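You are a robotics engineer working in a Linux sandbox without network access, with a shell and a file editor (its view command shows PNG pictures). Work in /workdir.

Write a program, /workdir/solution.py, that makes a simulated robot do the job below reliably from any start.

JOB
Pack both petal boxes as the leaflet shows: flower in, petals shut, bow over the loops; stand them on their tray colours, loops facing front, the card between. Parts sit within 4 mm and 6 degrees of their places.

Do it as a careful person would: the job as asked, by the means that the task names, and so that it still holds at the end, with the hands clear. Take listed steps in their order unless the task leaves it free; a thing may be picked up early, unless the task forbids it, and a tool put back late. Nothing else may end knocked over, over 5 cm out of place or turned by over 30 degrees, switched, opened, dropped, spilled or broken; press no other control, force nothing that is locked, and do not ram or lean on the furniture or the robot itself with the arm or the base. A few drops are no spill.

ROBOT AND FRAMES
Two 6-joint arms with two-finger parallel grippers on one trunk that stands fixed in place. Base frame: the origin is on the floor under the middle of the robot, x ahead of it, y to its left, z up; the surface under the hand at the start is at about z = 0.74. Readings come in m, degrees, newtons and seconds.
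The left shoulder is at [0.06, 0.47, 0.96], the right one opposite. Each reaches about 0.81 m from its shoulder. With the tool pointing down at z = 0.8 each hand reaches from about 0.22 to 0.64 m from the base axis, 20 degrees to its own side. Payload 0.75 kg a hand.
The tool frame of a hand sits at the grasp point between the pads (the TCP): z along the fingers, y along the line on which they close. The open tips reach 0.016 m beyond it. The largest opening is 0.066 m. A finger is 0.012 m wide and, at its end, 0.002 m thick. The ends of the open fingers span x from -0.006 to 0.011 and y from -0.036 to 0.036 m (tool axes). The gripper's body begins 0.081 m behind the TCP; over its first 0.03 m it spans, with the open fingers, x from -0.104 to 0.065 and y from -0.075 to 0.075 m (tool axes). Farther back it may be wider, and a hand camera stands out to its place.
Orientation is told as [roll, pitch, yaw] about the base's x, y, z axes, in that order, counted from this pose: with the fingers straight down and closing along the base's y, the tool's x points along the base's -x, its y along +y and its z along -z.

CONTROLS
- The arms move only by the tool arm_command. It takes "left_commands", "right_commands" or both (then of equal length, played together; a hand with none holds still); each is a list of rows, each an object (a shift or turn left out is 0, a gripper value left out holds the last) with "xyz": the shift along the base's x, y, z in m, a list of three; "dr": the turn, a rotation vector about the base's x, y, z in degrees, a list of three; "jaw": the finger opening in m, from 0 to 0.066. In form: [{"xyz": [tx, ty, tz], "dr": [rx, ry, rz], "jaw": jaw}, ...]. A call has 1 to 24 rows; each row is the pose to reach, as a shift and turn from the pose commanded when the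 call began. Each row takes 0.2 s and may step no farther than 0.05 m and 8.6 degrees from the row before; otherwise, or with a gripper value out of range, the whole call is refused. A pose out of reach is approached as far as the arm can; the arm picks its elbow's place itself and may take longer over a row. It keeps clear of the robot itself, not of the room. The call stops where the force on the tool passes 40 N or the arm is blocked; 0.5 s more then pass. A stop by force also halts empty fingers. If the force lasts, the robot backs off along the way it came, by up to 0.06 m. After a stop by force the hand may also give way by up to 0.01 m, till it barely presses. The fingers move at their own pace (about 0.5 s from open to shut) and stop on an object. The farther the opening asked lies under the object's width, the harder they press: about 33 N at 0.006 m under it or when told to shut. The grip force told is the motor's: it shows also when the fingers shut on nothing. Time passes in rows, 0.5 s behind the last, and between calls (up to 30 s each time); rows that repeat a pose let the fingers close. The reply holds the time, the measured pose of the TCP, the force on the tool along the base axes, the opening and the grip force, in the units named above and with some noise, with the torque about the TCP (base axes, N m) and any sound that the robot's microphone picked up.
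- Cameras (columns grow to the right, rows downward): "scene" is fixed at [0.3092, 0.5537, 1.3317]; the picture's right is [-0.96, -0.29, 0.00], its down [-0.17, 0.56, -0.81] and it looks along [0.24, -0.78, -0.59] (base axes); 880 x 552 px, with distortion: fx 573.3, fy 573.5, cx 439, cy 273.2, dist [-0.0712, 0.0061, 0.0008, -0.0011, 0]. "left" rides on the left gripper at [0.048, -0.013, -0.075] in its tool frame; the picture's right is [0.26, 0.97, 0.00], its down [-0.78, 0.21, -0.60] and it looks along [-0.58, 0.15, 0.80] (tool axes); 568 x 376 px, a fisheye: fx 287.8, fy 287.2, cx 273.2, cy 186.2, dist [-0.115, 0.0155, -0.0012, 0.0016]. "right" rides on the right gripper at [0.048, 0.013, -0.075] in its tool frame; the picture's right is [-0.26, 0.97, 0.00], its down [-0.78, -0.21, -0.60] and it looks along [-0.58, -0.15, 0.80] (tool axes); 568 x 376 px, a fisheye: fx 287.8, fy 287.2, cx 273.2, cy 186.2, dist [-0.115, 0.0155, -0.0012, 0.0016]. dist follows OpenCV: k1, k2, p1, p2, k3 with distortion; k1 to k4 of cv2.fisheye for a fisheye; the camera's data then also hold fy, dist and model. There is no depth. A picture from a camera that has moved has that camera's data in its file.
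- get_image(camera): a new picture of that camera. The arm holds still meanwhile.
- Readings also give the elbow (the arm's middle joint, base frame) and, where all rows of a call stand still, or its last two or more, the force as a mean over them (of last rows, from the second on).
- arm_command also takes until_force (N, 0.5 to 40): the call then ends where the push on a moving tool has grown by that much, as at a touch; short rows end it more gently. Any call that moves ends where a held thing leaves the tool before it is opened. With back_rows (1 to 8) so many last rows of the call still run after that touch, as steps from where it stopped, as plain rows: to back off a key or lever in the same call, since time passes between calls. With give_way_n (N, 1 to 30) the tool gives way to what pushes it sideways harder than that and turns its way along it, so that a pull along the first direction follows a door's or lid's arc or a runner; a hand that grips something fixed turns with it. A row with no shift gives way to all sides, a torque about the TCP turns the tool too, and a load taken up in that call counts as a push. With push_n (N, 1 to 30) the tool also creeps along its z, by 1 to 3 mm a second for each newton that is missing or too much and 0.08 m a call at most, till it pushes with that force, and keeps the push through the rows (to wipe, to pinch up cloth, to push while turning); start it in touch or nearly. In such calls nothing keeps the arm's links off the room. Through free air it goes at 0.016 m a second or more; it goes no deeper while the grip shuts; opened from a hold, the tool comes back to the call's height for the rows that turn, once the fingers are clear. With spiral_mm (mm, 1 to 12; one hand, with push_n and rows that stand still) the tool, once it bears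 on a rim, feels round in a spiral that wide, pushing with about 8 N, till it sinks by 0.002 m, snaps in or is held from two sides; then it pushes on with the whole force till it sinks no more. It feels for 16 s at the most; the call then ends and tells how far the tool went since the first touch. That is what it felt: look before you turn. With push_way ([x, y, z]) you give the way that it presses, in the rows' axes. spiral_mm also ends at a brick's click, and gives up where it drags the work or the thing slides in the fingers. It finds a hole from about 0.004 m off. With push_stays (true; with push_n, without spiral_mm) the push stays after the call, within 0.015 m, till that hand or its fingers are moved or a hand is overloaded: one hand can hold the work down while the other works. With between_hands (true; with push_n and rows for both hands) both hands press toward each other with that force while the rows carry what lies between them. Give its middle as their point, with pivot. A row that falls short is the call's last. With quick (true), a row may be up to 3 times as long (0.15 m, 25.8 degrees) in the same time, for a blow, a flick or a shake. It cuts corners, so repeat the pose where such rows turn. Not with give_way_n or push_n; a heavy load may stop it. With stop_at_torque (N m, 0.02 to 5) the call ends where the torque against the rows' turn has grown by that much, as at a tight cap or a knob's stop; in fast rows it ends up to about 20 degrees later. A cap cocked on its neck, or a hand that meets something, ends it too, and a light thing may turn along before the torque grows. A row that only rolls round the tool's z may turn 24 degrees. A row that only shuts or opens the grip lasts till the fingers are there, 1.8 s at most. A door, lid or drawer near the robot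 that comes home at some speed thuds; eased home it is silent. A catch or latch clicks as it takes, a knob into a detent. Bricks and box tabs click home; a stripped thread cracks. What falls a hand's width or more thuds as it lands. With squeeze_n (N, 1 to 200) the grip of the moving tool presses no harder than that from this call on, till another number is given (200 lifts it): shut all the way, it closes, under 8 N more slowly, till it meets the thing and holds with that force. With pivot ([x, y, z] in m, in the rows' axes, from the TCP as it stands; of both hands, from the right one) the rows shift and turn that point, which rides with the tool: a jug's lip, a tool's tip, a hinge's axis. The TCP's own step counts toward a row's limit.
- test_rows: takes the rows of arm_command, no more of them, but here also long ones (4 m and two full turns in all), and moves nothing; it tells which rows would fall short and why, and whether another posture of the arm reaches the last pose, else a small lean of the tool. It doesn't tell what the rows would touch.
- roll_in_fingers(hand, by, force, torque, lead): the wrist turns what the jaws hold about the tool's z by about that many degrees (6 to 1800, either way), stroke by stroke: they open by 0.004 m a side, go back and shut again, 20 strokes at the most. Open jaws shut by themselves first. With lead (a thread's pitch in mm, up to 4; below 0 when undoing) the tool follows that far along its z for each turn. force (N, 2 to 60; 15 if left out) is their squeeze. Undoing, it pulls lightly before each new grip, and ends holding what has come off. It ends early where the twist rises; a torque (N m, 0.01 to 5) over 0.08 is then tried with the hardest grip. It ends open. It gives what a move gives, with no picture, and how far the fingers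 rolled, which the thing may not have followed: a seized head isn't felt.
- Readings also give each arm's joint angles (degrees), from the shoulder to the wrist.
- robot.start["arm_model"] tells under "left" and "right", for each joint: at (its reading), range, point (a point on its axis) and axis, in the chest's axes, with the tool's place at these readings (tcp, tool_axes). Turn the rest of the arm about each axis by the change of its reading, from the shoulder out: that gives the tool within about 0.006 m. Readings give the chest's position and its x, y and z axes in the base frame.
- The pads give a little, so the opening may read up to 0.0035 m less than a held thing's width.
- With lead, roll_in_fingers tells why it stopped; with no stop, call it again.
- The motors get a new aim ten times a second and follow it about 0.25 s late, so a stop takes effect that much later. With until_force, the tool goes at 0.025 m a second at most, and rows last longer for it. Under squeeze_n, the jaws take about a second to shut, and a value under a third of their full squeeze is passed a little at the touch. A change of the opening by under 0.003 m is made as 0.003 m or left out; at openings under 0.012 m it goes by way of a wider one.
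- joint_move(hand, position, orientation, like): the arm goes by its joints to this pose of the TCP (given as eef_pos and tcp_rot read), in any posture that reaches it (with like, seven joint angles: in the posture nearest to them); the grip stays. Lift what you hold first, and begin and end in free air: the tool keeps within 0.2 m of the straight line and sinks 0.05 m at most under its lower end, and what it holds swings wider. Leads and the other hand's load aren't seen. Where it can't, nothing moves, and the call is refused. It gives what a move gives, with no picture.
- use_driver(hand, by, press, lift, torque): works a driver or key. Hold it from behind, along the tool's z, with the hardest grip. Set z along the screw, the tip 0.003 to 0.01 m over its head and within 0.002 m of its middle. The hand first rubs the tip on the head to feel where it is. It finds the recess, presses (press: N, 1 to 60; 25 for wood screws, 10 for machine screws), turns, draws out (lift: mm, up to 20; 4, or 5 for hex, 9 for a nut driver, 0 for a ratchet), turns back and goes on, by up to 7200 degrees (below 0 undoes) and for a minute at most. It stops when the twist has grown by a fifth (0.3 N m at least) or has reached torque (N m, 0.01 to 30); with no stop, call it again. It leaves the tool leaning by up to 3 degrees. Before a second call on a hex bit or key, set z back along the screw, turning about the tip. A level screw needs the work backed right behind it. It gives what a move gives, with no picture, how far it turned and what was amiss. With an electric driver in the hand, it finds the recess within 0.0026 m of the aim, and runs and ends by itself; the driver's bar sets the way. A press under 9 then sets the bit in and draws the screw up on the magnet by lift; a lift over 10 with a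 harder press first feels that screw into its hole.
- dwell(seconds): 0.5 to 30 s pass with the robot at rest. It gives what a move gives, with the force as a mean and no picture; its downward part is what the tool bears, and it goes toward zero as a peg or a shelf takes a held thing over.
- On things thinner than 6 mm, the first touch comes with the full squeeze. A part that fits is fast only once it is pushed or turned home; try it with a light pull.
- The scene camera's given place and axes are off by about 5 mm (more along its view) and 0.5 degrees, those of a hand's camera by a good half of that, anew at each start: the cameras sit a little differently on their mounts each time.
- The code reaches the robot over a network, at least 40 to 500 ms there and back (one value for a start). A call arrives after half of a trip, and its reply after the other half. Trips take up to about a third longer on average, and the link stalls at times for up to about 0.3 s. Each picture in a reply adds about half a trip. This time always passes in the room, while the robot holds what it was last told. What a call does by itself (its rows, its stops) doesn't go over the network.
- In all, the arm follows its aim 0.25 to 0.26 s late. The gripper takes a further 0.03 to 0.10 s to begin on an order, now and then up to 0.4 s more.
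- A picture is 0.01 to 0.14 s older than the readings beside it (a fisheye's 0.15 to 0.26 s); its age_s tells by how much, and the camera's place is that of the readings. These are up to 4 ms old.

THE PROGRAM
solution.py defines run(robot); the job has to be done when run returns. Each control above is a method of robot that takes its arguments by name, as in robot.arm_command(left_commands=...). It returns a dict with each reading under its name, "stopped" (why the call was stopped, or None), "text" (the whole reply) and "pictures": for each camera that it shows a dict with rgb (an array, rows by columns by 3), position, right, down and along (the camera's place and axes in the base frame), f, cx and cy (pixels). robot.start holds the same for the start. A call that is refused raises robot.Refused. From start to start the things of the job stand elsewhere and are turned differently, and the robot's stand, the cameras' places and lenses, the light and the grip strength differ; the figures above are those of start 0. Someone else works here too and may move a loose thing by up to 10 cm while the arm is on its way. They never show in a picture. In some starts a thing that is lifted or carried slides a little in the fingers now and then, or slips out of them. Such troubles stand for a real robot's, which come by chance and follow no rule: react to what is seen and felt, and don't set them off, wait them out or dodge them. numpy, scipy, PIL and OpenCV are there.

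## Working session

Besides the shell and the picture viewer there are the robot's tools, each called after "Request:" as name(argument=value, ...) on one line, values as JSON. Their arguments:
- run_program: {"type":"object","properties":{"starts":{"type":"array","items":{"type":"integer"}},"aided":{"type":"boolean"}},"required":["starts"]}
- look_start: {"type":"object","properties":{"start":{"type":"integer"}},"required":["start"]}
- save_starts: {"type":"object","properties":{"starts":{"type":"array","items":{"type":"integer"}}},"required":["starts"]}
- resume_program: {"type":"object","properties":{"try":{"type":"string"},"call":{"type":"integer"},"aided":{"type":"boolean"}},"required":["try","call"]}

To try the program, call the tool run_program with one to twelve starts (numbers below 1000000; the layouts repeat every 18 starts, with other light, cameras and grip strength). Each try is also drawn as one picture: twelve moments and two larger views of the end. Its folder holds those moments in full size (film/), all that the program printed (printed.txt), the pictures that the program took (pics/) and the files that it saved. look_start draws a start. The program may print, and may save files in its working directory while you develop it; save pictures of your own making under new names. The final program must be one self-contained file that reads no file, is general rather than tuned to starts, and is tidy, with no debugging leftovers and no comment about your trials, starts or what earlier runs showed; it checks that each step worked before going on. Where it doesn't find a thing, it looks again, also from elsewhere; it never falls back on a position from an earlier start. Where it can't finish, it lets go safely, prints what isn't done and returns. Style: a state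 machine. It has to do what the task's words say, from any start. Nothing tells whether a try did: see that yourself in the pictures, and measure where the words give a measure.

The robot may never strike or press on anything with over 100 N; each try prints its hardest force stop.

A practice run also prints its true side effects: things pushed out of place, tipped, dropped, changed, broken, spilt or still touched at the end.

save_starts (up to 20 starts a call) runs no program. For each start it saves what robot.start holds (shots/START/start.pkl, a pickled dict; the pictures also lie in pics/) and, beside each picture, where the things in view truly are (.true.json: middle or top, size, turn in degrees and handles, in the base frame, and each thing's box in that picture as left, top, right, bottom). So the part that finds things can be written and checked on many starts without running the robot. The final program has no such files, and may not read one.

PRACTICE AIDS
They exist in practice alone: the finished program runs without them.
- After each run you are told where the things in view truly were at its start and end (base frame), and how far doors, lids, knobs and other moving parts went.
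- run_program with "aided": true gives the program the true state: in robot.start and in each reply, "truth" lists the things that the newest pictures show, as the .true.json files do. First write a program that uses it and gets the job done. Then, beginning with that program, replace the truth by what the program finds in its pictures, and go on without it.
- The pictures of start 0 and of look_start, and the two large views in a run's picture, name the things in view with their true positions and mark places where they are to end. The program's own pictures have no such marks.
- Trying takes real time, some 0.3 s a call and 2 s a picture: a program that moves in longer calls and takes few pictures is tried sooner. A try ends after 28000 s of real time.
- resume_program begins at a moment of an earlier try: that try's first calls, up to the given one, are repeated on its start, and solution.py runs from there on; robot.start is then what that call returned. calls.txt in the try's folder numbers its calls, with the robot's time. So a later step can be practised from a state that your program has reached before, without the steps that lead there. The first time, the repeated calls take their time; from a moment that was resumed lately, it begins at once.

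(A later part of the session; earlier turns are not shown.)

```bash
cd /workdir; cat dev/k.py; cat dev/e51.py; cat dev/x.py; cat dev/all.py
```

```text
def flower_off(p,hand,colour):
    name,flower=colour+' box',FLOWER_OF[colour]
    p.world.loosen(name,[0.001,0.001,0.0003,1.5,0,0,4,4,4,4]); view=p.eyes.view(hand); p.eyes.sight(view,name)
    box,pose=p.world[name],p.world.camera(view); at,R=frame(box)
    ks=[k for k in range(4) if k%2==0 and (pose[0]-at)@(R@Rz(90*k))[:,0]>-0.025]
    q=np.vstack([placed(placed(LOOP_PETAL,*petal_frame(k,box[6+k])),at,R)[0] for k in ks])
    view.dark=cv2.dilate(view.draw(q,pose),np.ones((5,5),np.uint8))>0
    fit=p.eyes.attempt(view,flower,np.r_[box[:3]+UP*0.001,0,0,0],np.array([0.005,0.005,0.0003,.1,.1,.1]),(12,8,5,3,3))
    return (fit.x[p.world.at[flower]][:3]-fit.x[p.world.at[name]][:3])*[1,1,0],fit
def st(p,colour):
    t=TRUTH[TN['tray']]; pk=np.array(t['centre'])+Rz(t['yaw'])@[POCKET_AT[colour],0,-0.009]; b=TRUTH[colour+' favour box']; f=TRUTH[TN[FLOWER_OF[colour]]]
    g=lambda v:'(%.0f,%.0f,%.0f)'%tuple(np.multiply(v,1e3))
    return 'b%s f-b%s %s F%.0f'%(g(b['centre']-pk),g(np.subtract(f['centre'],b['centre'])),petals_as(colour,0),p.arms[p.hand_of(colour)].force[2])
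def press(p,colour,R,start,end,depth,step=0.002,first=False):
    name,hand=colour+' box',p.hand_of(colour); height=FLOWERS[FLOWER_OF[colour]][0][...,2].max(); box=p.world[name]
    p.arms.jaw(hand,0)
    p.go(hand,at_tip(start+UP*(height+0.008),R),step=0.012 if first else 0.008,free=first)
    a=st(p,colour)
    floor=np.r_[end[:2],TABLE+POCKET_FLOOR]
    p.go(hand,at_tip(start+UP*(height+0.001),R),*[at_tip(floor+UP*(height-depth),R)]*2,step=step,free=False)
    b=st(p,colour); miss=np.round((tip_of(p.arms[hand].pose)-floor-UP*height)*1e3,1)
    p.go(hand,at_tip(floor+UP*(height+0.006),R),step=0.003,free=False); c=st(p,colour)
    p.go(hand,at_tip(floor+UP*ABOVE,R),(*at_tip(floor+UP*ABOVE,R),OPEN),step=0.012)
    p.expect(name,(floor+UP*0.001,Rz(box[3])),[0.002,0.002,0.0015,2,1.5,1.5,7],[15]*4)
    off,fit=flower_off(p,hand,colour)
    note('P',colour,'move',np.round((end-start)[:2]*1e3,1),'\n   before',a,'\n   down',b,'miss',miss,'\n   up',c,'\n   end',st(p,colour),'est',np.round(off[:2]*1e3,1),'fit %.2f %.2f'%(fit.fitting,fit.in_sight))
    return off
def trial(p,colour,yaw,tilt,n=3):
    name,hand,flower=colour+' box',p.hand_of(colour),FLOWER_OF[colour]
    shift=np.clip(p.pocket(colour)-p.world[flower][:3],-0.003,0.003)*[1,1,0]
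    R0=p.tool_over(colour) if yaw else pointing(wrap(p.world[name][3],90),0)
    R=R0@Ry(tilt)
    p.travel(hand,at_tip(p.world[name][:3]+UP*ABOVE,R)); p.see_box(hand,colour)
    box=p.world[name]; note('start',st(p,colour),'tool z',R[:,2])
    off=press(p,colour,R,box[:3],box[:3]+shift,0,first=True)
    for i in range(n):
        box=p.world[name]; goal=np.array([[0,0,0],[0.002,0.002,0],[0,0,0],[-0.002,0.002,0],[0,0,0]])[i]
        off=press(p,colour,R,box[:3]+off,box[:3]+goal,0.0005)
def undo(p,colour):
    name,hand=colour+' box',p.hand_of(colour); box=p.world[name]
    p.go(hand,*p.way_round(colour),free=False,squeeze_n=5,until_force=15)
    goal=at_tip(pocket_under(box)+UP*PINCH,p.tool_over(colour)); p.go(hand,goal,goal)
    w=p.arms.jaw(hand,0,squeeze_n=3); a=st(p,colour)
    p.go(hand,*[raised(goal,0.011)]*2,step=0.004); b=st(p,colour)
    p.arms.jaw(hand,0,2,squeeze_n=1); p.arms.jaw(hand,OPEN,2); c=st(p,colour)
    p.go(hand,raised(goal,0.06),step=0.005); p.go(hand,raised(goal,ABOVE-PINCH+0.01),squeeze_n=200)
    p.expect(name,(np.r_[goal[0][:2],TABLE+RESTING],Rz(box[3])),[0.003,0.003,0.0007,3,2,2,9],[FLAT]*4)
    p.expect(FLOWER_OF[colour],(np.r_[goal[0][:2],TABLE+RESTING+0.001],Rz(0)),[0.004,0.004,0.001,.1,.1,.1])
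    seen=p.look(hand,name,FLOWER_OF[colour],'tray')
    note('U w%.0f'%(w*1e3),a,'| lifted',b,'| open',c,'| end',st(p,colour),len(seen))
def press2(p,colour,short,more=True):
    name,hand,flower=colour+' box',p.hand_of(colour),FLOWER_OF[colour]; height=FLOWERS[flower][0][...,2].max(); box=p.world[name]
    shift=np.clip(p.pocket(colour)-p.world[flower][:3],-0.004,0.004)*[1,1,0]; R=p.tool_over(colour)@Ry(3); start=np.r_[p.world[flower][:2],TABLE+RESTING]
    floor=np.r_[start[:2],TABLE+POCKET_FLOOR]+shift; s0=st(p,colour)
    p.arms.jaw(hand,0)
    p.go(hand,at_tip(start+UP*(height+0.02),R),step=0.012); p.go(hand,at_tip(start+UP*(height+0.006),R),step=0.003)
    end=at_tip(floor+UP*(height+short),R)
    p.go(hand,at_tip(start+UP*(height+0.001),R),end,step=0.002,free=False)
    tr=[st(p,colour)+' '+str(np.round((p.arms[hand].pose[0]-end[0])*1e3,1))]
    for i in range(5 if more else 0):
        z=p.arms[hand].pose[0][2]; p.arms.shift({hand:-UP*0.001}); tr.append(st(p,colour).split(' [')[0]+' F%.0f dz%.1f'%(p.arms[hand].force[2],(p.arms[hand].pose[0][2]-z)*1e3))
        if z-p.arms[hand].pose[0][2]<0.0003: break
    here=p.arms[hand].pose
    p.go(hand,raised(here,0.008),step=0.002,free=False); c=st(p,colour)
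    p.go(hand,at_tip(floor+UP*ABOVE,R),(*at_tip(floor+UP*ABOVE,R),OPEN),step=0.012)
    p.expect(name,(floor+UP*0.003,Rz(box[3])),[0.002,0.002,0.0015,2,1.5,1.5,7],[17]*4)
    off,fit=flower_off(p,hand,colour)
    note('P',s0.split(' [')[0],'shift',np.round(shift[:2]*1e3,1),'>',' | '.join(tr),'\n   end',st(p,colour),'est',np.round(off[:2]*1e3,1),'tips %.0f'%(sum(petal_tips(p.world[name]))*1e3))
    return off
def press3(p,colour,level,off,before):
    name,hand,flower=colour+' box',p.hand_of(colour),FLOWER_OF[colour]; height=FLOWERS[flower][0][...,2].max()+0.001; box=p.world[name]
    R=p.tool_over(colour)@Ry(3); open_=box[6:].mean()>45
    start=np.r_[(box[:3]+off)[:2],TABLE+(RESTING if open_ else before)]
    goal=np.r_[(p.pocket(colour) if open_ else box)[:2],TABLE+level]; s0=st(p,colour)
    p.arms.jaw(hand,0)
    p.go(hand,at_tip(start+UP*(height+0.02),R),step=0.012); p.go(hand,at_tip(start+UP*(height+0.007),R),step=0.003)
    end=at_tip(goal+UP*height,R)
    p.go(hand,at_tip(start+UP*(height-0.001),R),end,end,step=0.002,free=False)
    tr=st(p,colour)+' '+str(np.round((p.arms[hand].pose[0]-end[0])*1e3,1))
    p.go(hand,raised(p.arms[hand].pose,0.008),step=0.002,free=False)
    p.go(hand,at_tip(goal+UP*ABOVE,R),(*at_tip(goal+UP*ABOVE,R),OPEN),step=0.012)
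    view=p.eyes.view(hand); fits=[]
    for z,a in ((level,20),(level,32),(RESTING,FLAT)):
        fits.append(p.eyes.attempt(view,name,np.r_[goal[:2],TABLE+z,box[3],0,0,[a]*4],np.r_[0.002,0.002,0.0015,2,1.5,1.5,[9]*4],(20,12,8,5,3,3)))
    p.eyes.accept(name,max(fits,key=lambda f:f.fitting*f.in_sight))
    off,fit=flower_off(p,hand,colour)
    note('P',level,s0.split(' [')[0],'move',np.round((goal-start)[:2]*1e3,1),'>',tr,'\n   end',st(p,colour),'est',np.round(off[:2]*1e3,1),'tips %.0f'%(sum(petal_tips(p.world[name]))*1e3))
    return off
def prog(p,c,levels):
    p.over_box(c); off=(p.world[FLOWER_OF[c]][:3]-p.world[c+' box'][:3])*[1,1,0]; before=RESTING
    for level in levels: off=press3(p,c,level,off,before); before=level
def main(p):
    undump(p,'/workdir/runs/052_start114/s231.pkl'); prog(p,'pink',[0.0135,0.0125,0.0115,0.0105,0.0095,0.0085])


# ---- development harness
import pickle,traceback,time,sys
np.set_printoptions(precision=2,suppress=True,linewidth=200)
LOG=[]; TRUTH={}; MISS=[]
TN={'green box':'green favour box','pink box':'pink favour box','tray':'wooden favour tray','rose':'yellow wax rose','peony':'purple wax peony','card':'greeting card'}
def _truth(r):
    bows=[t for t in r.get('truth',[]) or [] if t['name']=='ribbon bow']
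    for t in r.get('truth',[]) or []:
        if t['name']!='ribbon bow': TRUTH[t['name']]=t
    if len(bows)==2: TRUTH['bow0'],TRUTH['bow1']=bows
    elif bows:
        t=bows[0]; ks=[k for k in TRUTH if k.startswith('bow')]; d=[np.linalg.norm(np.array(TRUTH[k]['centre'])-t['centre']) for k in ks]
        TRUTH[ks[int(np.argmin(d))] if len(ks)==2 or (d and min(d)<0.01) else 'bow%d'%len(ks)]=t
class Spy:
    def __init__(s,robot):
        s.r=robot; s.start=robot.start; s.Refused=robot.Refused; s.last=robot.start; s.n=0; _truth(robot.start); s.p=None
        LOG.append(('start',{k:v for k,v in robot.start.items() if k!='text'}))
    def __getattr__(s,name):
        f=getattr(s.r,name)
        def call(**kw):
            r=f(**kw); s.n+=1; _truth(r)
            if name=='get_image':
                pic=dict(r['pictures'][kw['camera']]); pic['rgb']=cv2.imencode('.jpg',pic['rgb'],[1,97,cv2.IMWRITE_JPEG_SAMPLING_FACTOR,cv2.IMWRITE_JPEG_SAMPLING_FACTOR_444])[1]
                w=s.p.world; LOG.append(('pic',kw['camera'],'c%d %s'%(s.n,sys._getframe(2).f_code.co_name),pic,{k:v for k,v in s.last.items() if k not in('pictures','text','truth')},dict(TRUTH),(dict(w.at),w.x.copy(),w.P.copy(),dict(s.p.eyes.sightings),set(s.p.eyes.loose),s.p.holding and tuple(s.p.holding[:2])+(tuple(s.p.holding[2]),s.p.holding[3]))))
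            elif 'left_eef_pos' in r:
                s.last=r; LOG.append(('move',{k:v for k,v in r.items() if k not in('pictures','text')},name,kw,s.n))
                extra={k:v for k,v in r.items() if k not in s.start and 'allow a turn' not in k and 'mean force' not in k and k not in('truth','stopped')}
                if extra or r['stopped']: note('  call',s.n,'stopped',r['stopped'],extra)
            return r
        return call
def note(*a): print(*a,file=open('notes.txt','a'))
def tru(n,near=None):
    ts=[t for k,t in TRUTH.items() if k==TN.get(n) or n.endswith('bow') and k.startswith('bow')]
    return None if not ts else ts[0] if near is None else min(ts,key=lambda t:np.linalg.norm(near[:2]-t['centre'][:2]))
def petals(col):
    x=TRUTH[col+' favour box']; out=[None]*4
    for n in ('left','right','front loop','back loop'):
        t=TRUTH.get(f'{col} box {n} petal')
        if t: out[int(round((heading(np.subtract(t['pivot'],x['centre']))-x['yaw'])/90))%4]=t['now']
    return out
def tinfo(n,v):
    t=tru(n,v)
    if t is None: return ''
    return 'true %s yaw %.1f tilt %.1f %s'%(np.round(np.multiply(t['centre'],1e3)).astype(int),t['yaw'],t.get('tilt',0),petals(n.split()[0]) if 'box' in n else '')
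def watch(p):
    spy=p.robot; spy.p=p; acc=p.eyes.accept; fit=p.world.fit
    def fit2(view,name,start,reaches):
        f=fit(view,name,start,reaches); v=f.x[p.world.at[name]]
        if sys._getframe(2).f_code.co_name!='take_in' and sys._getframe(3).f_code.co_name!='take_in':
            note(f'  c{spy.n} {view.camera[0]} {name}: fit {f.fitting*100:.0f} sight {f.in_sight*100:.0f} sur {f.surprise:.0f}',np.round(np.r_[v[:3]*1e3,v[3:]],1),tinfo(name,v))
        return f
    p.world.fit=fit2
    play=p.arms.play
    def play2(plans,free=True,**o):
        r=play(plans,free,**o)
        for h,pl in plans.items(): MISS.append((spy.n,h,free,len(pl),tip_of(p.arms[h].pose)-tip_of(forward(h,pl[-1][0])),p.arms[h].q+p.arms[h].offset-pl[-1][0]))
        return r
    p.arms.play=play2
JOB=[None]
def dump(p,tag):
    d={k:v for k,v in p.__dict__.items() if k not in('robot','arms','eyes','world','last_view','holding')}
    j=JOB[0]; enc=lambda t:(t.state.name,t.colour)
    pickle.dump((d,p.world.at,p.world.x,p.world.P,p.eyes.sightings,p.eyes.loose,p.eyes.wood,{h:(a.command,a.learnt) for h,a in p.arms.arm.items()},dict(TRUTH),p.robot.n,(enc(j.task),[enc(t) for t in j.done]),p.eyes.fallen),open('s%d.pkl'%p.robot.n,'wb'))
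    note('== call',p.robot.n,'t %.0f'%p.robot.last['time_s'],'real %.0f'%(time.time()-T0),tag)
def undump(p,fn):
    D=pickle.load(open(fn,'rb'))
    d,p.world.at,p.world.x,p.world.P,p.eyes.sightings,p.eyes.loose,p.eyes.wood,A,T,p.robot.n=D[:10]; p.__dict__.update(d); p.holding=None
    TRUTH.update(T); p.eyes.uncalibrated=set(); p.eyes.fallen=D[11] if len(D)>11 else set()
    for h in A: p.arms[h].command,p.arms[h].learnt=A[h]; p.arms[h].offset=p.world.offset(h)
    if len(D)>10: dec=lambda t:Task(State[t[0]],t[1]); JOB[0].task=dec(D[10][0]); JOB[0].done=set(map(dec,D[10][1]))
T0=time.time(); _print=print
def print(*a,**k):
    _print(*a,**k)
    if 'file' not in k: note('!!',*a)
def verdict():
    try:
        t=TRUTH['wooden favour tray']; R=Rz(t['yaw']); rel=lambda x,o:np.round((np.subtract(x['centre'],o)@R)[:2]*1e3).astype(int).tolist()
        out=['tray %s %d'%(t['centre'][:2],t['yaw'])]
        for c,f in FLOWER_OF.items():
            b=TRUTH[c+' favour box']; fl=TRUTH[TN[f]]; bw=tru('bow',np.array(b['centre']))
            out.append('%s %s z%d yaw %d tilt %d %s fl %s z%d t%d bow %s z%d y%d t%d'%(c[0],rel(b,t['centre']+R@[POCKET_AT[c],0,0]),b['centre'][2]*1e3-740,wrap(b['yaw']-t['yaw']-90,180),b['tilt'],petals(c),rel(fl,b['centre']),round((fl['centre'][2]-b['centre'][2])*1e3),fl['tilt'],rel(bw,b['centre']),round((bw['centre'][2]-b['centre'][2])*1e3),wrap(bw['yaw']-b['yaw'],180),bw['tilt']))
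        k=TRUTH['greeting card']; out.append('card %s z%d y%d t%d'%(rel(k,t['centre']),round(k['centre'][2]*1e3-740),wrap(k['yaw']-t['yaw'],180),k['tilt']))
        return ' | '.join(out)
    except Exception as e: return repr(e)
def drive(p,until=None,most=5):
    j=JOB[0]
    while j.task.state is not State.END and j.task!=until and sum(j.failures.values())<most:
        t=j.task; j.step(); dump(p,'%s %s -> %s'%(t.state.name,t.colour or '',j.task.state.name))
    p.eyes.view('scene'); note('END',verdict())
def run(robot):
    JOB[0]=Job(Spy(robot)); p=JOB[0].packer; watch(p)
    try: main(p)
    except Exception: note(traceback.format_exc()); _print(traceback.format_exc()[-400:])
    finally: pickle.dump(LOG,open('log.pkl','wb')); pickle.dump(MISS,open('miss.pkl','wb'))
def peek(p,tag,cam='scene'):
    if cam: p.eyes.view(cam)
    t=TRUTH['wooden favour tray']
    note(tag,'t %.0f'%p.robot.last['time_s'],'tray',t['centre'][:2],t['yaw'],*[(c[0],TRUTH[c+' favour box']['yaw'],petals(c)) for c in ('green','pink')])
def petals_as(col,yaw):
    x=TRUTH[col+' favour box']; out=[None]*4
    for n in ('left','right','front loop','back loop'):
        t=TRUTH.get(f'{col} box {n} petal')
        if t: out[int(round((heading(np.subtract(t['pivot'],x['centre']))-yaw)/90))%4]=t['now']
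    return out
_sp=Packer.side_petals
def _sp2(p,colour):
    r=_sp(p,colour); v=p.world[colour+' box']; h=p.hand_of(colour)
    if TRUTH:
        t=TRUTH['wooden favour tray']; b=TRUTH[colour+' favour box']
        note('  G c%d t%.0f'%(p.robot.n,p.robot.last['time_s']),colour[0],r if r is None else np.round(r,1),'true',petals_as(colour,v[3]),'yaw',b['yaw'],'%.1f'%v[3],'tray',t['centre'][:2],t['yaw'],'hand',np.round(p.arms[h].pose[0]*1e3,1),'card',TRUTH.get('greeting card',{}).get('tilt'),'fl',np.round(np.subtract(TRUTH[TN[FLOWER_OF[colour]]]['centre'],b['centre'])[:2]*1e3))
    else: note('  G c%d'%p.robot.n,colour[0],r if r is None else np.round(r,1))
    return r
Packer.side_petals=_sp2
def main(p): drive(p)
```

```bash
cd /workdir; sed -n 298,348p src/d_job.py; cat src/e_run.py
```

```text
        return abs(wrap(self.world[colour + " box"][3] - self.world["tray"][3], 180)) > 45

    def twist_of(self, colour):
        """How far a box is from square with its pocket."""
        return wrap(self.world[colour + " box"][3] - self.world["tray"][3], 90)

    def tool_over(self, colour, twist=None):
        """Tool axes that close on a box's side petals and leave room for the other hand."""
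        yaw = self.world[colour + " box"][3] + (0 if twist is None else twist - self.twist_of(colour))
        wish = 0 if self.faces_front(colour) else 90 * self.side_of(colour)
        return pointing(wish + wrap(yaw - wish, 180), 0)

    def see_box(self, hand, colour):
        """Look at a box from above; its bow hides much of it, but then tells where it stands."""
        name, bow = colour + " box", self.bows.get(colour)
        self.world.loosen(name, [0.001, 0.001, 0.0003, 1.5, 0, 0, 4, 4, 4, 4])
        if bow:
            self.expect(bow, self.seat_of_bow(colour), [0.003, 0.003, 0.0005, 2, 3, 3])
        view = self.eyes.view(hand)
        if not self.eyes.sight(view, bow or name):
            raise Trouble(f"the {name} does not show on the tray")
        if bow:
            box = self.world[name]
            self.expect(name, (np.r_[self.world[bow][:2], box[2]], Rz(box[3])), [0.001, 0.001, 0.0003, 1.5, 0.2, 0.2, 4])
            if not self.wedged:
                self.eyes.follow(view, name)

    def over_box(self, colour, alone=True):
        """Bring its hand over a box and look at it from there."""
        name, hand = colour + " box", self.hand_of(colour)
        for _ in range(3):
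            place = self.world[name][:3]
            self.travel(hand, at_tip(place + UP * ABOVE, self.tool_over(colour)), alone=alone)
            self.see_box(hand, colour)
            if np.linalg.norm(self.world[name][:3] - place) < 0.008:
                return hand
        raise Trouble(f"the {name} does not stay in place")

    def sink(self, colour):
        """Press the box, by its flower, down into the middle of its pocket, whose rim raises the petals."""
        name, flower = colour + " box", FLOWER_OF[colour]
        height = FLOWERS[flower][0][..., 2].max()
        shift = np.clip(self.pocket(colour) - self.world[flower][:3], -0.003, 0.003) * [1, 1, 0]
        hand = self.over_box(colour)
        for deeper in (0, 0.002, 0.004, 0.006):
            box, R = self.world[name], self.tool_over(colour) @ Ry(3)
            floor = np.r_[box[:2], TABLE + POCKET_FLOOR] + shift
            top = at_tip(box[:3] + UP * (height + 0.003), R)
            self.arms.jaw(hand, 0)
            self.go(hand, raised(top, 0.007), step=0.012)
            self.hover(hand, top)


# ---------------------------------------------------------------- the state machine

class State(Enum):
    WAKE = "cameras calibrated"
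    SURVEY = "parts found"
    CLEAR = "room made for the tray"
    FETCH_TRAY = "tray within reach of both hands"
    SET_OUT = "{} box set out"
    FLOWER = "flower in the {} box"
    SINK = "{} box's petals raised"
    SHUT = "petals shut"
    BOW = "bow over the {} box's loops"
    STAND = "boxes on their colours, loops facing front"
    CARD = "card between the boxes"
    UPRIGHT = "card upright"
    TIGHTEN = "petals shut at the end"
    CHECK = "last check"
    RECOVER = "hands emptied after a trouble"
    FINISH = "hands clear"
    END = ""


Task = namedtuple("Task", "state colour", defaults=[None])
PLAN = [Task(State.WAKE), Task(State.SURVEY), Task(State.CLEAR), Task(State.FETCH_TRAY),
        *[Task(state, colour) for colour in POCKET_AT for state in (State.SET_OUT, State.FLOWER, State.SINK)],
        Task(State.SHUT), *[Task(State.BOW, colour) for colour in POCKET_AT],
        Task(State.STAND), Task(State.CARD), Task(State.UPRIGHT), Task(State.TIGHTEN), Task(State.CHECK)]
TRIES = 5       # how often one task may fail before the job is given up


class Job:
    """Goes from task to task of the plan; a trouble leads by way of RECOVER back to the first that is not done."""

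    def __init__(self, robot):
        self.packer = packer = Packer(robot)
        self.amiss = (Trouble, robot.Refused)
        self.task, self.done, self.failures = PLAN[0], set(), Counter()
        self.actions = {
            State.WAKE: packer.wake, State.SURVEY: packer.survey, State.CLEAR: packer.clear,
            State.FETCH_TRAY: packer.fetch_tray, State.SET_OUT: packer.set_out, State.FLOWER: packer.flower,
            State.SINK: packer.sink, State.SHUT: packer.shut, State.BOW: packer.bow, State.STAND: packer.stand,
            State.CARD: packer.card, State.UPRIGHT: packer.upright, State.TIGHTEN: packer.tighten,
            State.CHECK: self.check, State.RECOVER: self.recover, State.FINISH: packer.let_all_go}

    def check(self):
        """Touching the card eases the petals, so they are then tightened and checked once more."""
        if self.packer.upright():
            self.done.discard(Task(State.TIGHTEN))
            raise Trouble("the card had leant over")

    def recover(self):
        """Things may have moved, and a bow only goes over loops that are still together."""
        if self.left_to_do()[0].state is State.BOW:
            self.done.discard(Task(State.SHUT))
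        self.done -= {Task(State.SURVEY), Task(State.CLEAR), Task(State.FETCH_TRAY)}
        self.packer.let_all_go()

    def left_to_do(self):
        return [task for task in PLAN if task not in self.done]

    def step(self):
        task = self.task
        try:
            self.actions[task.state](*filter(None, [task.colour]))
        except self.amiss as trouble:
            print(f"{task.state.name}: {trouble}")
            self.failures[task] += 1
            if self.failures[task] < TRIES:
                self.task = task if task.state is State.FINISH else Task(State.RECOVER)
            else:
                self.task = Task(State.END if task.state is State.FINISH else State.FINISH)
        else:
            self.done.add(task)
            self.task = Task(State.END) if task.state is State.FINISH else (self.left_to_do() or [Task(State.FINISH)])[0]


def run(robot):
    job = Job(robot)
    while job.task.state is not State.END:
        job.step()
    undone = [task.state.value.format(task.colour) for task in job.left_to_do()]
    print("Not done: " + "; ".join(undone) if undone else "Both boxes are packed and on the tray, the card between them.")
```

```bash
cd /workdir; cat src/c_moves.py
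```

```text
# ---------------------------------------------------------------- where a hand can be

ORIGIN = np.zeros(3), np.eye(3)


def at_tip(tip, R):
    """The tool pose that has the fingers' ends at this point."""
    return np.asarray(tip, float) - R @ TIP, R


def tip_of(pose):
    return pose[0] + pose[1] @ TIP


def drawn_back(pose, by):
    return pose[0] - pose[1][:, 2] * by, pose[1]


def raised(pose, by):
    return pose[0] + UP * by, pose[1]


def no_lower(pose, height):
    return raised(pose, max(0.0, height - tip_of(pose)[2]))


def carried(pose, start, end):
    """Where a pose goes that rides on a frame which moves from start to end."""
    spin = end[1] @ start[1].T
    return end[0] + spin @ (pose[0] - start[0]), spin @ pose[1]


HAND_CORNERS = np.array([[x, y * side, z] for x, y, z in ((0.03, 0.075, -0.065), (-0.03, 0.075, -0.065), (0.03, 0.075, -0.11),
                                                          (-0.03, 0.075, -0.11), (0.068, 0.03, -0.07), (0.068, 0.03, -0.11),
                                                          (-0.112, 0.021, -0.1)) for side in (-1, 1)])
STAND_FRONT, STAND_TOP = 0.179, 0.864       # the robot's own stand, with a margin


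def strain(hand, pose):
    """How awkward a pose is for an arm; infinite where the arm cannot take it."""
    found = postures(hand, *pose)
    wrist, corners = pose[0] - HAND * pose[1][:, 2], pose[0] + HAND_CORNERS @ pose[1].T
    if (not found or not within_limits(found[0]) or abs(found[0][5]) > 162 or found[0][4] < 15 or wrist[0] < 0.19
            or np.any((corners[:, 0] < STAND_FRONT) & (corners[:, 2] < STAND_TOP))):
        return np.inf
    stretch = np.linalg.norm(wrist - shoulder(hand))
    return (max(0, stretch - 0.52) / 0.04) ** 2 + (max(0, 0.25 - wrist[0]) / 0.05) ** 2 + (found[0][5] / 160) ** 4


def gap(pose, jaw, points):
    """About how far the hand stays from the points."""
    x, y, z = ((points - pose[0]) @ pose[1]).T
    y, back = np.abs(y) - jaw / 2, TIP[2] - z
    fingers = np.max([-0.0013 - 0.33 * back - x, x - 0.0088 - 0.21 * back, -y, y - 0.002 - 0.39 * back, -back], 0)
    body = np.max([np.abs(x) - 0.027, y - 0.045, 0.071 - back], 0)
    cameras = np.max([x - 0.068, -0.113 - x, y + jaw / 2 - 0.03, np.where(x > 0, 0.085, 0.11) - back], 0)
    return min(fingers.min(), body.min(), cameras.min())


def crowding(pose, jaw, points):
    room = gap(pose, jaw, points)
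    return np.inf if room < 0.002 else (max(0, 0.012 - room) / 0.004) ** 2


def from_line(points, a, b):
    """The level distances of points from the line between a and b."""
    way = (b - a)[:2]
    t = np.clip((points[:, :2] - a[:2]) @ way / (way @ way + 1e-9), 0, 1)
    return np.linalg.norm(points[:, :2] - a[:2] - t[:, None] * way, axis=1)


# ---------------------------------------------------------------- how things are gripped

Grip = namedtuple("Grip", "jaw squeeze widths release radius hang")
GRIPS = {"box": Grip(0.02, 10, (-1, 0.004), 0.02, 0.1, 0.035),
         "shut box": Grip(OPEN, 6, (0.049, 0.058), OPEN, 0.04, 0),
         "flower": Grip(0.056, 6, (0.028, 0.041), 0.047, 0.02, 0),
         "bow": Grip(0.06, 8, (0.02, 0.056), 0.058, 0.03, 0),
         "card": Grip(0.024, 10, (-1, 0.005), 0.016, 0.036, 0.002),
         "tray": Grip(0.042, 10, (0.046, 0.067), 0.042, 0.14, 0)}
# How far a thing's values may be off in the hand: the fingers centre and square it, but it may slide between them.
IN_HAND = {"flower": [0.004, 0.0015, 0.004, 0.1, 0.1, 0.1], "bow": [0.004, 0.0007, 0.004, 2, 1.5, 4],
           "box": [0.003, 0.001, 0.003, 2, 1.5, 3, 2, 2, 2, 2], "card": [0.005, 0.0003, 0.001, 0.5, 0.5, 4, 0.0001]}
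Transfer = namedtuple("Transfer", "cost hand pick goal")
Held = namedtuple("Held", "hand name grip inside")      # inside: the thing's frame in the tool's


def leaning(point, low, axes, leans):
    """Grips about a point, leaning round the line on which the fingers close, with the tips down to low."""
    for R in (axes, axes @ Rz(180)):
        for lean in leans:
            tool = R @ Ry(lean)
            depth = (point[2] - low - 0.005 * abs(np.sin(np.radians(lean)))) / -tool[2, 2]
            yield (lean / 22) ** 2, at_tip(point + tool[:, 2] * depth, tool)


def grips(name, values):
    """The poses in which a thing can be taken, each with a cost."""
    kind, (p, R) = kind_of(name), frame(values)
    if kind == "box":
        for k in (1, 3):
            origin, axes = petal_frame(k, values[6 + k])
            tip = p + R @ (origin + axes @ [0.0095, 0, 0.044])
            for roll in (90, -90):
                for lean in (0, 12, -12):
                    yield (lean / 10) ** 2, at_tip(tip, R @ pointing(90 * k + 180, 15, roll) @ Ry(lean))
    elif kind == "flower":
        waist, low = (0.015, 0.007) if name == "rose" else (0.008, 0.003)
        for toward in range(0, 180, 30):
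            yield from leaning(p + UP * waist, p[2] + low, pointing(toward, 0), (0, 15, -15, 30, -30))
    elif kind == "bow":
        for across, extra in ((0, 0), (90, 8)):
            for cost, pose in leaning(p + UP * 0.006, p[2] + 0.003, R @ Rz(across) @ DOWN, (0, 12, -12, 24, -24, 36, -36)):
                yield cost + extra, pose
    elif kind == "card":
        for tilt in (0, 4, -4, 8, -8):
            for cost, pose in leaning(p + UP * 0.044, p[2] + 0.034, R @ turn([tilt, 0, 0]) @ DOWN, (0, 10, -10, 20, -20, 30, -30)):
                yield cost + (tilt / 4) ** 2, pose
    else:
        for x in POCKET_AT.values():
            for diagonal in (45, -45):
                yield from leaning(p + R @ [x, 0, 0.013], p[2] + 0.008, R @ pointing(diagonal, 0), range(-40, 41, 10))


# The leaflet leans away at the back of the table, and other work lies at its left end.
LEAFLET = np.array([[0.63 + 0.55 * z, y, TABLE + z] for z in np.arange(0.02, 0.27, 0.03) for y in np.arange(-0.24, 0.3, 0.03)])
OTHER_WORK = np.array([[x, y, TABLE + z] for x in np.arange(0.22, 0.5, 0.02) for y, z in ((0.47, 0.03), (0.5, 0.06), (0.54, 0.06))])


class Hands:
    """Moves the hands round what stands on the table, and takes things from place to place."""

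    def __init__(self, robot):
        self.arms = Arms(robot)
        self.eyes = Eyes(robot, self.arms)
        self.world = self.eyes.world
        self.holder = None          # the frame of the card's holder
        self.holding = None
        self.taken_from = None      # the held thing's frame when it was taken
        self.slipped = False        # whether the robot has felt it leave the fingers
        self.packed = set()         # things that have become part of a box

    def points(self, name, values=None):
        """Points on a thing."""
        values = self.world[name] if values is None else values
        if name == "tray":
            return placed(TRAY, *frame(values))[1]
        return np.vstack([shape[1] for shape in looks_of(name, values, UP).values()])

    def obstacles(self, *but):
        known = [self.points(name) for name in THINGS if self.eyes.sightings[name] and name not in (*but, *self.packed)]
        return np.vstack(known + [LEAFLET, OTHER_WORK] + ([placed(HOLDER, *self.holder)[1]] if self.holder else []))

    def together(self, paths, step=0.02, **options):
        """Move hands through their waypoints."""
        stop = self.arms.play({hand: self.arms.plan(hand, path, step) for hand, path in paths.items()}, **options)
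        if stop:
            self.slipped |= "left the tool" in stop
            raise Trouble(f"a move was stopped: {stop}")

    def go(self, hand, *waypoints, **options):
        self.together({hand: waypoints}, **options)

    def hover(self, hand, pose):
        """Stop exactly at a pose in free air."""
        self.go(hand, pose, pose)
        self.arms.settle({hand: pose})

    def feel_down(self, hand, pose, depth):
        """Lower a hand from a pose in small steps, until something stops it or it has gone this deep."""
        stalls, height = 0, self.arms[hand].pose[0][2]
        while stalls < 2 and height > pose[0][2] - depth:
            self.go(hand, (np.r_[pose[0][:2], height - 0.0025], pose[1]), free=False)
            before, height = height, self.arms[hand].pose[0][2]
            stalls = stalls + 1 if before - height < 0.001 else 0

    def press_along(self, hand, start, end):
        """Press from one pose down to another, steering against the sideways drift that the load brings."""
        drift = np.zeros(3)
        for p, R in between(start, end, 0.002, 5) + [end]:
            self.go(hand, (p - drift, R), free=False)
            drift[:2] += 0.5 * (self.arms[hand].pose[0] - p)[:2]

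    def rest_pose(self, hand):
        return at_tip([0.27, -0.45 * SIDE[hand], TABLE + 0.2], pointing(0, 0))

    def park(self, hand):
        if np.linalg.norm(self.arms[hand].pose[0] - self.rest_pose(hand)[0]) > 0.03:
            self.travel(hand, self.rest_pose(hand), alone=False)

    def travel(self, hand, goal, jaw=OPEN, alone=True):
        """Take an empty hand to a pose, over whatever stands between."""
        if alone:
            self.park(OTHER[hand])
        start, points = self.arms[hand].pose, self.obstacles()
        far = np.linalg.norm(start[0] - goal[0]) > 0.06 or np.linalg.norm(turn_of(goal[1] @ start[1].T)) > 25
        if not far:
            return self.go(hand, (*goal, jaw))
        self.eyes.new_posture(hand)
        near = (from_line(points, start[0], goal[0]) < 0.11) & (points[:, 2] < TABLE + 0.11) & (points[:, 0] < 0.63)
        height = max(points[near, 2], default=TABLE) + 0.04
        start = self.arms[hand].pose
        out = drawn_back(start, min(0.05, max(0, height - tip_of(start)[2])))
        ends = [postures(hand, *no_lower(pose, height)) for pose in (out, goal)]
        if not all(ends):
            raise Trouble(f"the {hand} arm cannot rise over the things")
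        a, b = ends[0][0], ends[1][0]
        fine = [no_lower(forward(hand, a + (b - a) * t), height) for t in np.linspace(0, 1, 41)]
        effort = np.cumsum([max(np.linalg.norm(p[0] - q[0]) / 0.038, np.linalg.norm(turn_of(p[1] @ q[1].T)) / 6.8)
                            for p, q in zip(fine, fine[1:])])
        shares = np.interp(np.linspace(0, effort[-1], int(effort[-1]) + 2), np.r_[0, effort], np.linspace(0, 1, 41))
        across = [(*no_lower(forward(hand, a + (b - a) * t), height), jaw) for t in shares]
        self.go(hand, out, across[0][:2], *across, across[-1], (*goal, jaw), step=0.042)

    def look(self, hand, *names):
        """Take a picture with a hand's camera; gives those of the things that show."""
        view = self.eyes.view(hand)
        return [name for name in names if self.eyes.sight(view, name)]

    def route(self, hand, name, start, end):
        """Waypoints that carry a thing level and low from one tool pose to above another, or None."""
        grip, points = GRIPS[kind_of(name)], self.obstacles(name)
        away = from_line(points, tip_of(start), tip_of(end))
        if kind_of(name) == "box":
            away = away - 0.05
        under = max(points[(away < grip.radius + 0.012) & (points[:, 0] < 0.63), 2], default=TABLE)
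        beside = max(points[(away < 0.12) & (points[:, 0] < 0.63), 2], default=TABLE)
        above = {"box": 0.04, "card": 0.036}.get(kind_of(name), 0.007) + grip.hang
        height = max(under + above + 0.014, beside - 0.045, tip_of(start)[2] + 0.02 + grip.hang, tip_of(end)[2] + 0.025 + grip.hang)
        start, end = no_lower(start, height), no_lower(end, height)
        spin = heading((end[1] @ start[1].T)[:, 0])
        rest = turn_of(end[1] @ (Rz(spin) @ start[1]).T)
        for way in (spin, spin - 360 * np.sign(spin)):
            count = int(max(np.linalg.norm(end[0] - start[0]) / 0.026, abs(way) / 6.5)) + 1
            poses = [at_tip(tip_of(start) + (tip_of(end) - tip_of(start)) * t, turn(rest * t) @ Rz(way * t) @ start[1])
                     for t in np.linspace(0, 1, count + 1)]
            if all(strain(hand, pose) < np.inf for pose in poses) and self.arms[hand].joint_path(poses, postures(hand, *start)[0]):
                return poses
        return None

    def plan(self, name, goals, *hosts):
        """The easiest way to take a thing to one of the goals (cost, frame), or None; hosts are to receive it."""
        values, points = self.world[name], self.obstacles(name, *hosts)
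        kind, now = kind_of(name), frame(values)
        jaw, goals = GRIPS[kind].jaw, sorted(goals, key=lambda goal: goal[0])
        picks = []
        for cost, pose in grips(name, values):
            costs = {hand: cost + strain(hand, pose) + 0.2 * strain(hand, drawn_back(pose, 0.08)) for hand in SIDE}
            if min(costs.values()) < np.inf:
                near = crowding(pose, jaw, points)
                picks += [(cost + near, hand, pose) for hand, cost in costs.items()]
        best = Transfer(1e3, None, None, None)
        for cost, hand, pose in sorted(picks, key=lambda pick: pick[0]):
            for extra, goal in goals:
                if cost + extra >= best.cost:
                    break
                place = carried(pose, now, goal)
                total = cost + extra + strain(hand, place) + np.linalg.norm(turn_of(goal[1] @ now[1].T)) / 200
                if total < best.cost:
                    total += crowding(place, GRIPS[kind].release, points)
                if total < best.cost and (kind == "tray" or self.route(hand, name, pose, place)):
                    best = Transfer(total, hand, pose, goal)
        return best if best.hand else None

    def reach_for(self, name, goals, *hosts):
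        """Bring a hand before a thing and look at it there, until it is where the grip was planned for."""
        for _ in range(4):
            transfer = self.plan(name, goals, *hosts)
            if transfer is None:
                raise Trouble(f"no grip takes the {name} where it is to go")
            before = frame(self.world[name])
            self.travel(transfer.hand, drawn_back(transfer.pick, 0.09 if kind_of(name) in ("box", "tray") else 0.07))
            if not self.look(transfer.hand, name):
                self.eyes.lose(name)
                raise Trouble(f"the {name} is not where it was")
            now = frame(self.world[name])
            if np.linalg.norm(now[0] - before[0]) < 0.012 and np.linalg.norm(turn_of(now[1] @ before[1].T)) < 7:
                return transfer._replace(pick=carried(transfer.pick, before, now))
        raise Trouble(f"the {name} does not stay in place")

    def close_on(self, name, transfer):
        hand, grip = transfer.hand, GRIPS[kind_of(name)]
        before = (*drawn_back(transfer.pick, 0.028), grip.jaw)
        self.go(hand, before, before, before, squeeze_n=grip.squeeze)
        self.go(hand, transfer.pick, step=0.008)
        width = self.arms.jaw(hand, OPEN if name == "tray" else 0, squeeze_n=grip.squeeze)
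        if not grip.widths[0] < width < grip.widths[1]:
            self.arms.jaw(hand, grip.jaw)
            raise Trouble(f"the grip on the {name} is {width * 1000:.0f} mm wide")
        self.hold(hand, name, grip)

    def hold(self, hand, name, grip):
        """Note how a thing sits between the fingers."""
        self.taken_from, self.slipped = frame(self.world[name]), False
        self.holding = Held(hand, name, grip, carried(self.taken_from, self.arms[hand].pose, ORIGIN))

    def still_held(self):
        """The fingers' width tells it, but not for thin card."""
        least = self.holding.grip.widths[0]
        return self.arms[self.holding.hand].width > least if least > 0 else not self.slipped

    def feel_held(self):
        if not self.still_held():
            raise Trouble(f"the {self.holding.name} has slipped out of the fingers")

    def held_frame(self):
        return carried(self.holding.inside, ORIGIN, self.arms[self.holding.hand].pose)

    def pose_for(self, goal):
        """The tool pose that puts the held thing into this frame."""
        return carried(ORIGIN, self.holding.inside, goal)

    def expect(self, name, where, spread, more=None):
        """Believe a thing to be in this frame, give or take the spread of its six values and of its petals."""
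        more = self.world[name][6:] if more is None else more
        self.world.put(name, np.r_[values_of(*where), more],
                       np.r_[spread[:6], [spread[6] if kind_of(name) == "box" else 0.0005] * len(more)])

    def check_held(self, *others):
        """Look how the thing sits in the fingers, and at others; gives whether all of them show."""
        hand, name, _, (p, R) = self.holding
        self.feel_held()
        kind, view = kind_of(name), self.eyes.view(hand)
        seen = [self.eyes.sight(view, other) for other in others]
        view.in_hand = True
        values = np.r_[values_of(DOWN @ p, DOWN @ R), [0] if kind == "card" else self.world[name][6:]]
        values[[1, 3, 4]] = 0, 90 * np.round(values[3] / 90), 0
        fit = self.eyes.attempt(view, name, values, np.array(IN_HAND[kind]), (24, 16, 10, 6, 4, 3))
        if fit.fitting < 0.5 or fit.in_sight < 0.2:
            return False
        self.holding = self.holding._replace(inside=carried(frame(fit.x[self.world.at[name]]), self.world.camera(view, fit.x),
                                                            mounted(hand, self.world[hand + " mount"])))
        return all(seen)

    def touch_down(self, level):
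        """Lower the held thing on to a level, which tells how deep it hangs in the fingers, and raise it again."""
        hand = self.holding.hand
        pose = self.arms[hand].pose
        start = raised(pose, level + 0.009 - self.held_frame()[0][2])
        self.go(hand, start)
        self.feel_down(hand, start, 0.016)
        p, R = self.held_frame()
        self.holding = self.holding._replace(inside=carried((np.r_[p[:2], level], R), self.arms[hand].pose, ORIGIN))
        self.go(hand, raised(self.arms[hand].pose, 0.006), pose, free=False)

    def carry(self, goal):
        """Lift the held thing and bring it over its goal."""
        hand, name = self.holding[:2]
        route = self.route(hand, name, self.arms[hand].pose, self.pose_for(goal))
        if route is None:
            raise Trouble(f"the {name} cannot be carried to its goal")
        self.eyes.loose.discard(name)
        self.go(hand, route[0], step=0.012)
        self.feel_held()
        self.eyes.new_posture(hand)
        self.go(hand, *route, step=0.035)
        self.feel_held()

    def let_go(self, spread):
        """Open the fingers, draw the hand back and expect the thing where it was let go."""
        hand, name, grip, _ = self.holding
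        kind, where = kind_of(name), self.held_frame()
        self.arms.jaw(hand, grip.release)
        self.holding = None
        pose = self.arms[hand].pose
        self.go(hand, drawn_back(pose, 0.03), step=0.01)
        self.go(hand, (*drawn_back(pose, 0.09 if kind in ("box", "tray") else 0.07), OPEN), squeeze_n=200)
        self.expect(name, where, spread)
```

```bash
cd /workdir; cat src/a_core.py
```

```text
from collections import Counter, namedtuple
from enum import Enum

import cv2
import numpy as np
from scipy.interpolate import CubicSpline, PchipInterpolator
from scipy.spatial import cKDTree

# Lengths are in m and angles in degrees unless a name or a comment says otherwise.
TABLE = 0.74
UP = np.array([0.0, 0.0, 1.0])
SIDE = {"left": -1, "right": 1}
OTHER = {"left": "right", "right": "left"}
OPEN = 0.066


class Trouble(Exception):
    """A step did not come out as it should."""


# ---------------------------------------------------------------- geometry

def turn(vector):
    return cv2.Rodrigues(np.radians(np.asarray(vector, float)))[0]


def turn_of(R):
    sine = np.array([R[2, 1] - R[1, 2], R[0, 2] - R[2, 0], R[1, 0] - R[0, 1]]) / 2
    size, cosine = np.linalg.norm(sine), (np.trace(R) - 1) / 2
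    if size < 1e-7:
        return np.degrees(cv2.Rodrigues(R)[0].ravel())
    return sine / size * np.degrees(np.arctan2(size, cosine))


def Rz(angle):
    c, s = np.cos(np.radians(angle)), np.sin(np.radians(angle))
    return np.array([[c, -s, 0], [s, c, 0], [0, 0, 1]])


def Ry(angle):
    c, s = np.cos(np.radians(angle)), np.sin(np.radians(angle))
    return np.array([[c, 0, s], [0, 1, 0], [-s, 0, c]])


def wrap(angle, period=360):
    return (angle + period / 2) % period - period / 2


def heading(vector):
    return np.degrees(np.arctan2(vector[1], vector[0]))


def squared(M):
    u, _, v = np.linalg.svd(M)
    return u @ v


DOWN = np.diag([-1.0, 1.0, -1.0])


def from_rpy(rpy):
    return Rz(rpy[2]) @ Ry(rpy[1]) @ turn([rpy[0], 0, 0]) @ DOWN


def to_rpy(R):
    M = R @ DOWN
    return np.degrees([np.arctan2(M[2, 1], M[2, 2]), -np.arcsin(np.clip(M[2, 0], -1, 1)),
                       np.arctan2(M[1, 0], M[0, 0])])


def pointing(toward, tilt, roll=0.0):
    """Tool axes with the fingers leaning by tilt toward a heading; at roll 0 the camera is underneath."""
    return Rz(toward) @ Ry(-tilt) @ Rz(roll) @ DOWN


# ---------------------------------------------------------------- the arms

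UPPER_ARM, ELBOW_BEND, FOREARM, HAND = 0.3059, 11.31, 0.3, 0.2
JOINT_LOW = np.array([-170, -100, 22, -170, -102, -172])
JOINT_HIGH = np.array([170, 68, 172, 170, 122, 172])
TIP = np.array([0.0037, 0.0, 0.016])    # middle of the fingers' ends, tool frame


def shoulder(hand):
    return np.array([0.06, -0.47 * SIDE[hand], 0.96])


def links(hand, q):
    """Elbow, wrist and the tool's axes."""
    s = SIDE[hand]
    base = Rz(s * q[0])
    fore = base @ Ry(q[1] + q[2])
    elbow = shoulder(hand) + UPPER_ARM * (base @ Ry(q[1] + ELBOW_BEND))[:, 2]
    return elbow, elbow + FOREARM * fore[:, 2], fore @ Rz(s * q[3]) @ Ry(q[4]) @ Rz(s * q[5])


def forward(hand, q):
    _, wrist, R = links(hand, q)
    return wrist + HAND * R[:, 2], R


def postures(hand, p, R):
    """The joint angles, for both ways of the wrist, that put the tool at this pose."""
    s = SIDE[hand]
    w = p - HAND * R[:, 2] - shoulder(hand)
    d = np.linalg.norm(w)
    if not 0.05 < d < UPPER_ARM + FOREARM:
        return []
    bend = np.degrees(np.arccos((d * d - UPPER_ARM ** 2 - FOREARM ** 2) / (2 * UPPER_ARM * FOREARM)))
    lean = np.degrees(np.arccos(w[2] / d) - np.arccos((d * d + UPPER_ARM ** 2 - FOREARM ** 2) / (2 * UPPER_ARM * d)))
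    M = (Rz(heading(w)) @ Ry(lean + bend)).T @ R
    a, b, c = heading(M[:, 2]), np.degrees(np.arccos(np.clip(M[2, 2], -1, 1))), heading([-M[2, 0], M[2, 1]])
    arm = [s * heading(w), lean - ELBOW_BEND, bend + ELBOW_BEND]
    return [np.array(arm + [s * a, b, s * c]), np.array(arm + [wrap(s * a + 180), -b, wrap(s * c + 180)])]


def nearest_posture(hand, p, R, near):
    found = [near + wrap(q - near) for q in postures(hand, p, R)]
    return min(found, key=lambda q: np.abs(q - near).sum()) if found else None


def within_limits(q):
    return q is not None and bool(np.all(q > JOINT_LOW) and np.all(q < JOINT_HIGH))


def between(start, end, step, angle_step):
    """Poses along a straight line, without the first."""
    spin = turn_of(end[1] @ start[1].T)
    n = max(1, int(np.ceil(max(np.linalg.norm(end[0] - start[0]) / step, np.linalg.norm(spin) / angle_step))))
    return [(start[0] + (end[0] - start[0]) * i / n, turn(spin * i / n) @ start[1]) for i in range(1, n + 1)]


class Arm:
    """One arm, with a model of its joints' sag and friction that learns from every free move."""

    def __init__(self, hand, reading):
        self.hand = hand
        self.offset = np.zeros(6)          # true joint angles less the readings
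        self.learnt = np.zeros((2, 6))     # extra lag of each joint, going down and going up
        self.read(reading)
        self.command = self.read_pose

    def read(self, reading):
        hand = self.hand
        self.read_pose = np.array(reading[hand + "_eef_pos"]), from_rpy(reading[hand + "_tcp_rot"])
        told = np.delete(reading[hand + "_joint angles"], 2)
        q = nearest_posture(hand, *self.read_pose, told)
        self.q = q if q is not None and np.abs(q - told).max() < 0.5 else told
        self.width = reading[hand + "_gripper_width"]
        self.force = np.array(reading[hand + "_wrist_force"])

    @property
    def pose(self):
        return forward(self.hand, self.q + self.offset)

    def lag(self, q, way):
        """How far each joint stays from its command while it moves in this way (-1 to 1)."""
        s = SIDE[self.hand]
        elbow, wrist, R = links(self.hand, q)
        out, fore = Rz(s * q[0])[:, 0], (wrist - elbow) / FOREARM
        at_elbow = out @ (0.39 * fore + 0.09 * R[:, 2])
        at_shoulder = at_elbow + 2 * out @ (elbow - shoulder(self.hand))
        weight = np.cross(R[:, 2], -UP)
        pitch_axis = R @ Rz(-s * q[5])[:, 1]
        sag = np.array([0, 1.48 * at_shoulder, 1.27 * at_elbow, 0.65 * s * fore @ weight, 0.3 * pitch_axis @ weight, 0])
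        friction = np.array([0.16, 0.17 + 0.87 * abs(at_shoulder), 0.48, 0.17, 0.2, 0.18])
        idle = np.array([0, -0.18, 0, 0, 0, 0]) * (1 - way * way)
        return sag + idle - friction * way + self.learnt[0] * (1 - way) / 2 + self.learnt[1] * (1 + way) / 2

    def joint_path(self, poses, q=None):
        """True joint angles along the poses, or None where the arm cannot follow them."""
        q = self.q + self.offset if q is None else q
        path = []
        for p, R in poses:
            nxt = nearest_posture(self.hand, p, R, q)
            if not within_limits(nxt) or np.abs(nxt - q).max() > 35:
                return None
            path.append(nxt)
            q = nxt
        return path

    def commands(self, path):
        """The poses to command so that the joints run along the path, and the way in which each ends."""
        last, way, out = self.q, np.zeros(6), []
        for true in path:
            q = true - self.offset
            if np.abs(q - last).max() > 1e-6:
                way = np.tanh((q - last) / 0.04)
            out.append(forward(self.hand, q - self.lag(q, way)))
            last = q
        return out, way

    def learn(self, goal, way):
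        miss = self.q + self.offset - goal
        if np.abs(miss).max() < 2.5:
            for side, moved in enumerate((way < -0.7, way > 0.7)):
                self.learnt[side] += 0.35 * np.clip(miss, -0.6, 0.6) * moved


class Arms:
    """Moves both arms by true poses."""

    def __init__(self, robot):
        self.robot = robot
        self.arm = {hand: Arm(hand, robot.start) for hand in SIDE}

    def __getitem__(self, hand):
        return self.arm[hand]

    def take(self, reply):
        for arm in self.arm.values():
            arm.read(reply)
        return reply

    def send(self, rows, **options):
        """Command rows of (position, axes, jaw) for each hand; gives the reason for a stop, or None."""
        count = max(len(r) for r in rows.values())
        for first in range(0, count, 24):
            call, ends = {}, {}
            for hand, poses in rows.items():
                piece = (poses + poses[-1:] * count)[first:min(first + 24, count)]
                p0, R0 = self[hand].command
                call[hand + "_commands"] = [
                    {"xyz": (p - p0).tolist(), "dr": turn_of(R @ R0.T).tolist(), **({} if jaw is None else {"jaw": float(jaw)})}
                    for p, R, jaw in piece]
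                ends[hand] = piece[-1][:2]
            reply = self.take(self.robot.arm_command(**call, **options))
            stop = reply["stopped"] or next((key for key in reply if "out of reach" in key), None)
            for hand in rows:
                self[hand].command = self[hand].read_pose if stop else ends[hand]
            if stop:
                return stop
        return None

    def play(self, plans, free=True, **options):
        """Run rows of (true joint angles, jaw) for each hand; gives the reason for a stop, or None."""
        rows, ways = {}, {}
        for hand, plan in plans.items():
            poses, ways[hand] = self[hand].commands([q for q, _ in plan])
            rows[hand], last = [], self[hand].command
            for pose, (_, jaw) in zip(poses, plan):
                rows[hand] += [(*piece, jaw) for piece in between(last, pose, 0.048, 8.3)]
                last = pose
        stop = self.send(rows, **options)
        if free and not stop:
            for hand, plan in plans.items():
                self[hand].learn(plan[-1][0], ways[hand])
        return stop

    def roll(self, angles):
        """Turn the command of the last joint by these angles for each hand, so that the other joints stay as they are."""
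        rows = {}
        for hand in angles:
            p, R = self[hand].command
            rows[hand] = [(p, R @ Rz(SIDE[hand] * angle), None) for angle in angles[hand]]
        self.send(rows)

    def shift(self, shifts):
        """Shift each hand's command."""
        self.send({hand: [(self[hand].command[0] + shift, self[hand].command[1], None)] for hand, shift in shifts.items()})

    def relax(self):
        """Command both arms to stay just where they are."""
        self.play({hand: [(arm.q + arm.offset, None)] * 2 for hand, arm in self.arm.items()}, free=False)

    def plan(self, hand, waypoints, step=0.03, angle_step=7.5):
        """Rows along straight lines through waypoints (position, axes) or (position, axes, jaw)."""
        poses, jaws, last = [], [], self[hand].pose
        for point in waypoints:
            line = between(last, point[:2], step, angle_step)
            poses += line
            jaws += [point[2] if len(point) > 2 else None] * len(line)
            last = point[:2]
        path = self[hand].joint_path(poses)
        if path is None:
            raise Trouble(f"the {hand} arm cannot follow a path")
        return list(zip(path, jaws))

    def settle(self, goals, within=0.0008, tries=3):
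        """Correct small misses of the poses {hand: (position, axes)}."""
        for _ in range(tries):
            off = {hand: goal for hand, goal in goals.items() if np.linalg.norm(self[hand].pose[0] - goal[0]) > within}
            if not off:
                return
            self.play({hand: self.plan(hand, [goal]) * 2 for hand, goal in off.items()})

    def jaws(self, hands, width, rows=1, **options):
        self.take(self.robot.arm_command(**{hand + "_commands": [{"jaw": float(width)}] * rows for hand in hands}, **options))

    def jaw(self, hand, width, rows=1, **options):
        self.jaws([hand], width, rows, **options)
        return self[hand].width

    def rest(self):
        """A hand's picture is older than the readings, so the arm has to have been still for a while."""
        self.take(self.robot.dwell(seconds=0.5))

    def jump(self, hand, q):
        """Go by the joints to these true angles."""
        arm = self[hand]
        told = q - arm.offset
        p, R = forward(hand, told)
        reply = self.take(self.robot.joint_move(hand=hand, position=p.tolist(), orientation=to_rpy(R).tolist(),
                                                like=np.insert(told, 2, 0.0).tolist()))
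        arm.command = arm.read_pose if reply["stopped"] else (p, R)
        return reply["stopped"]
```

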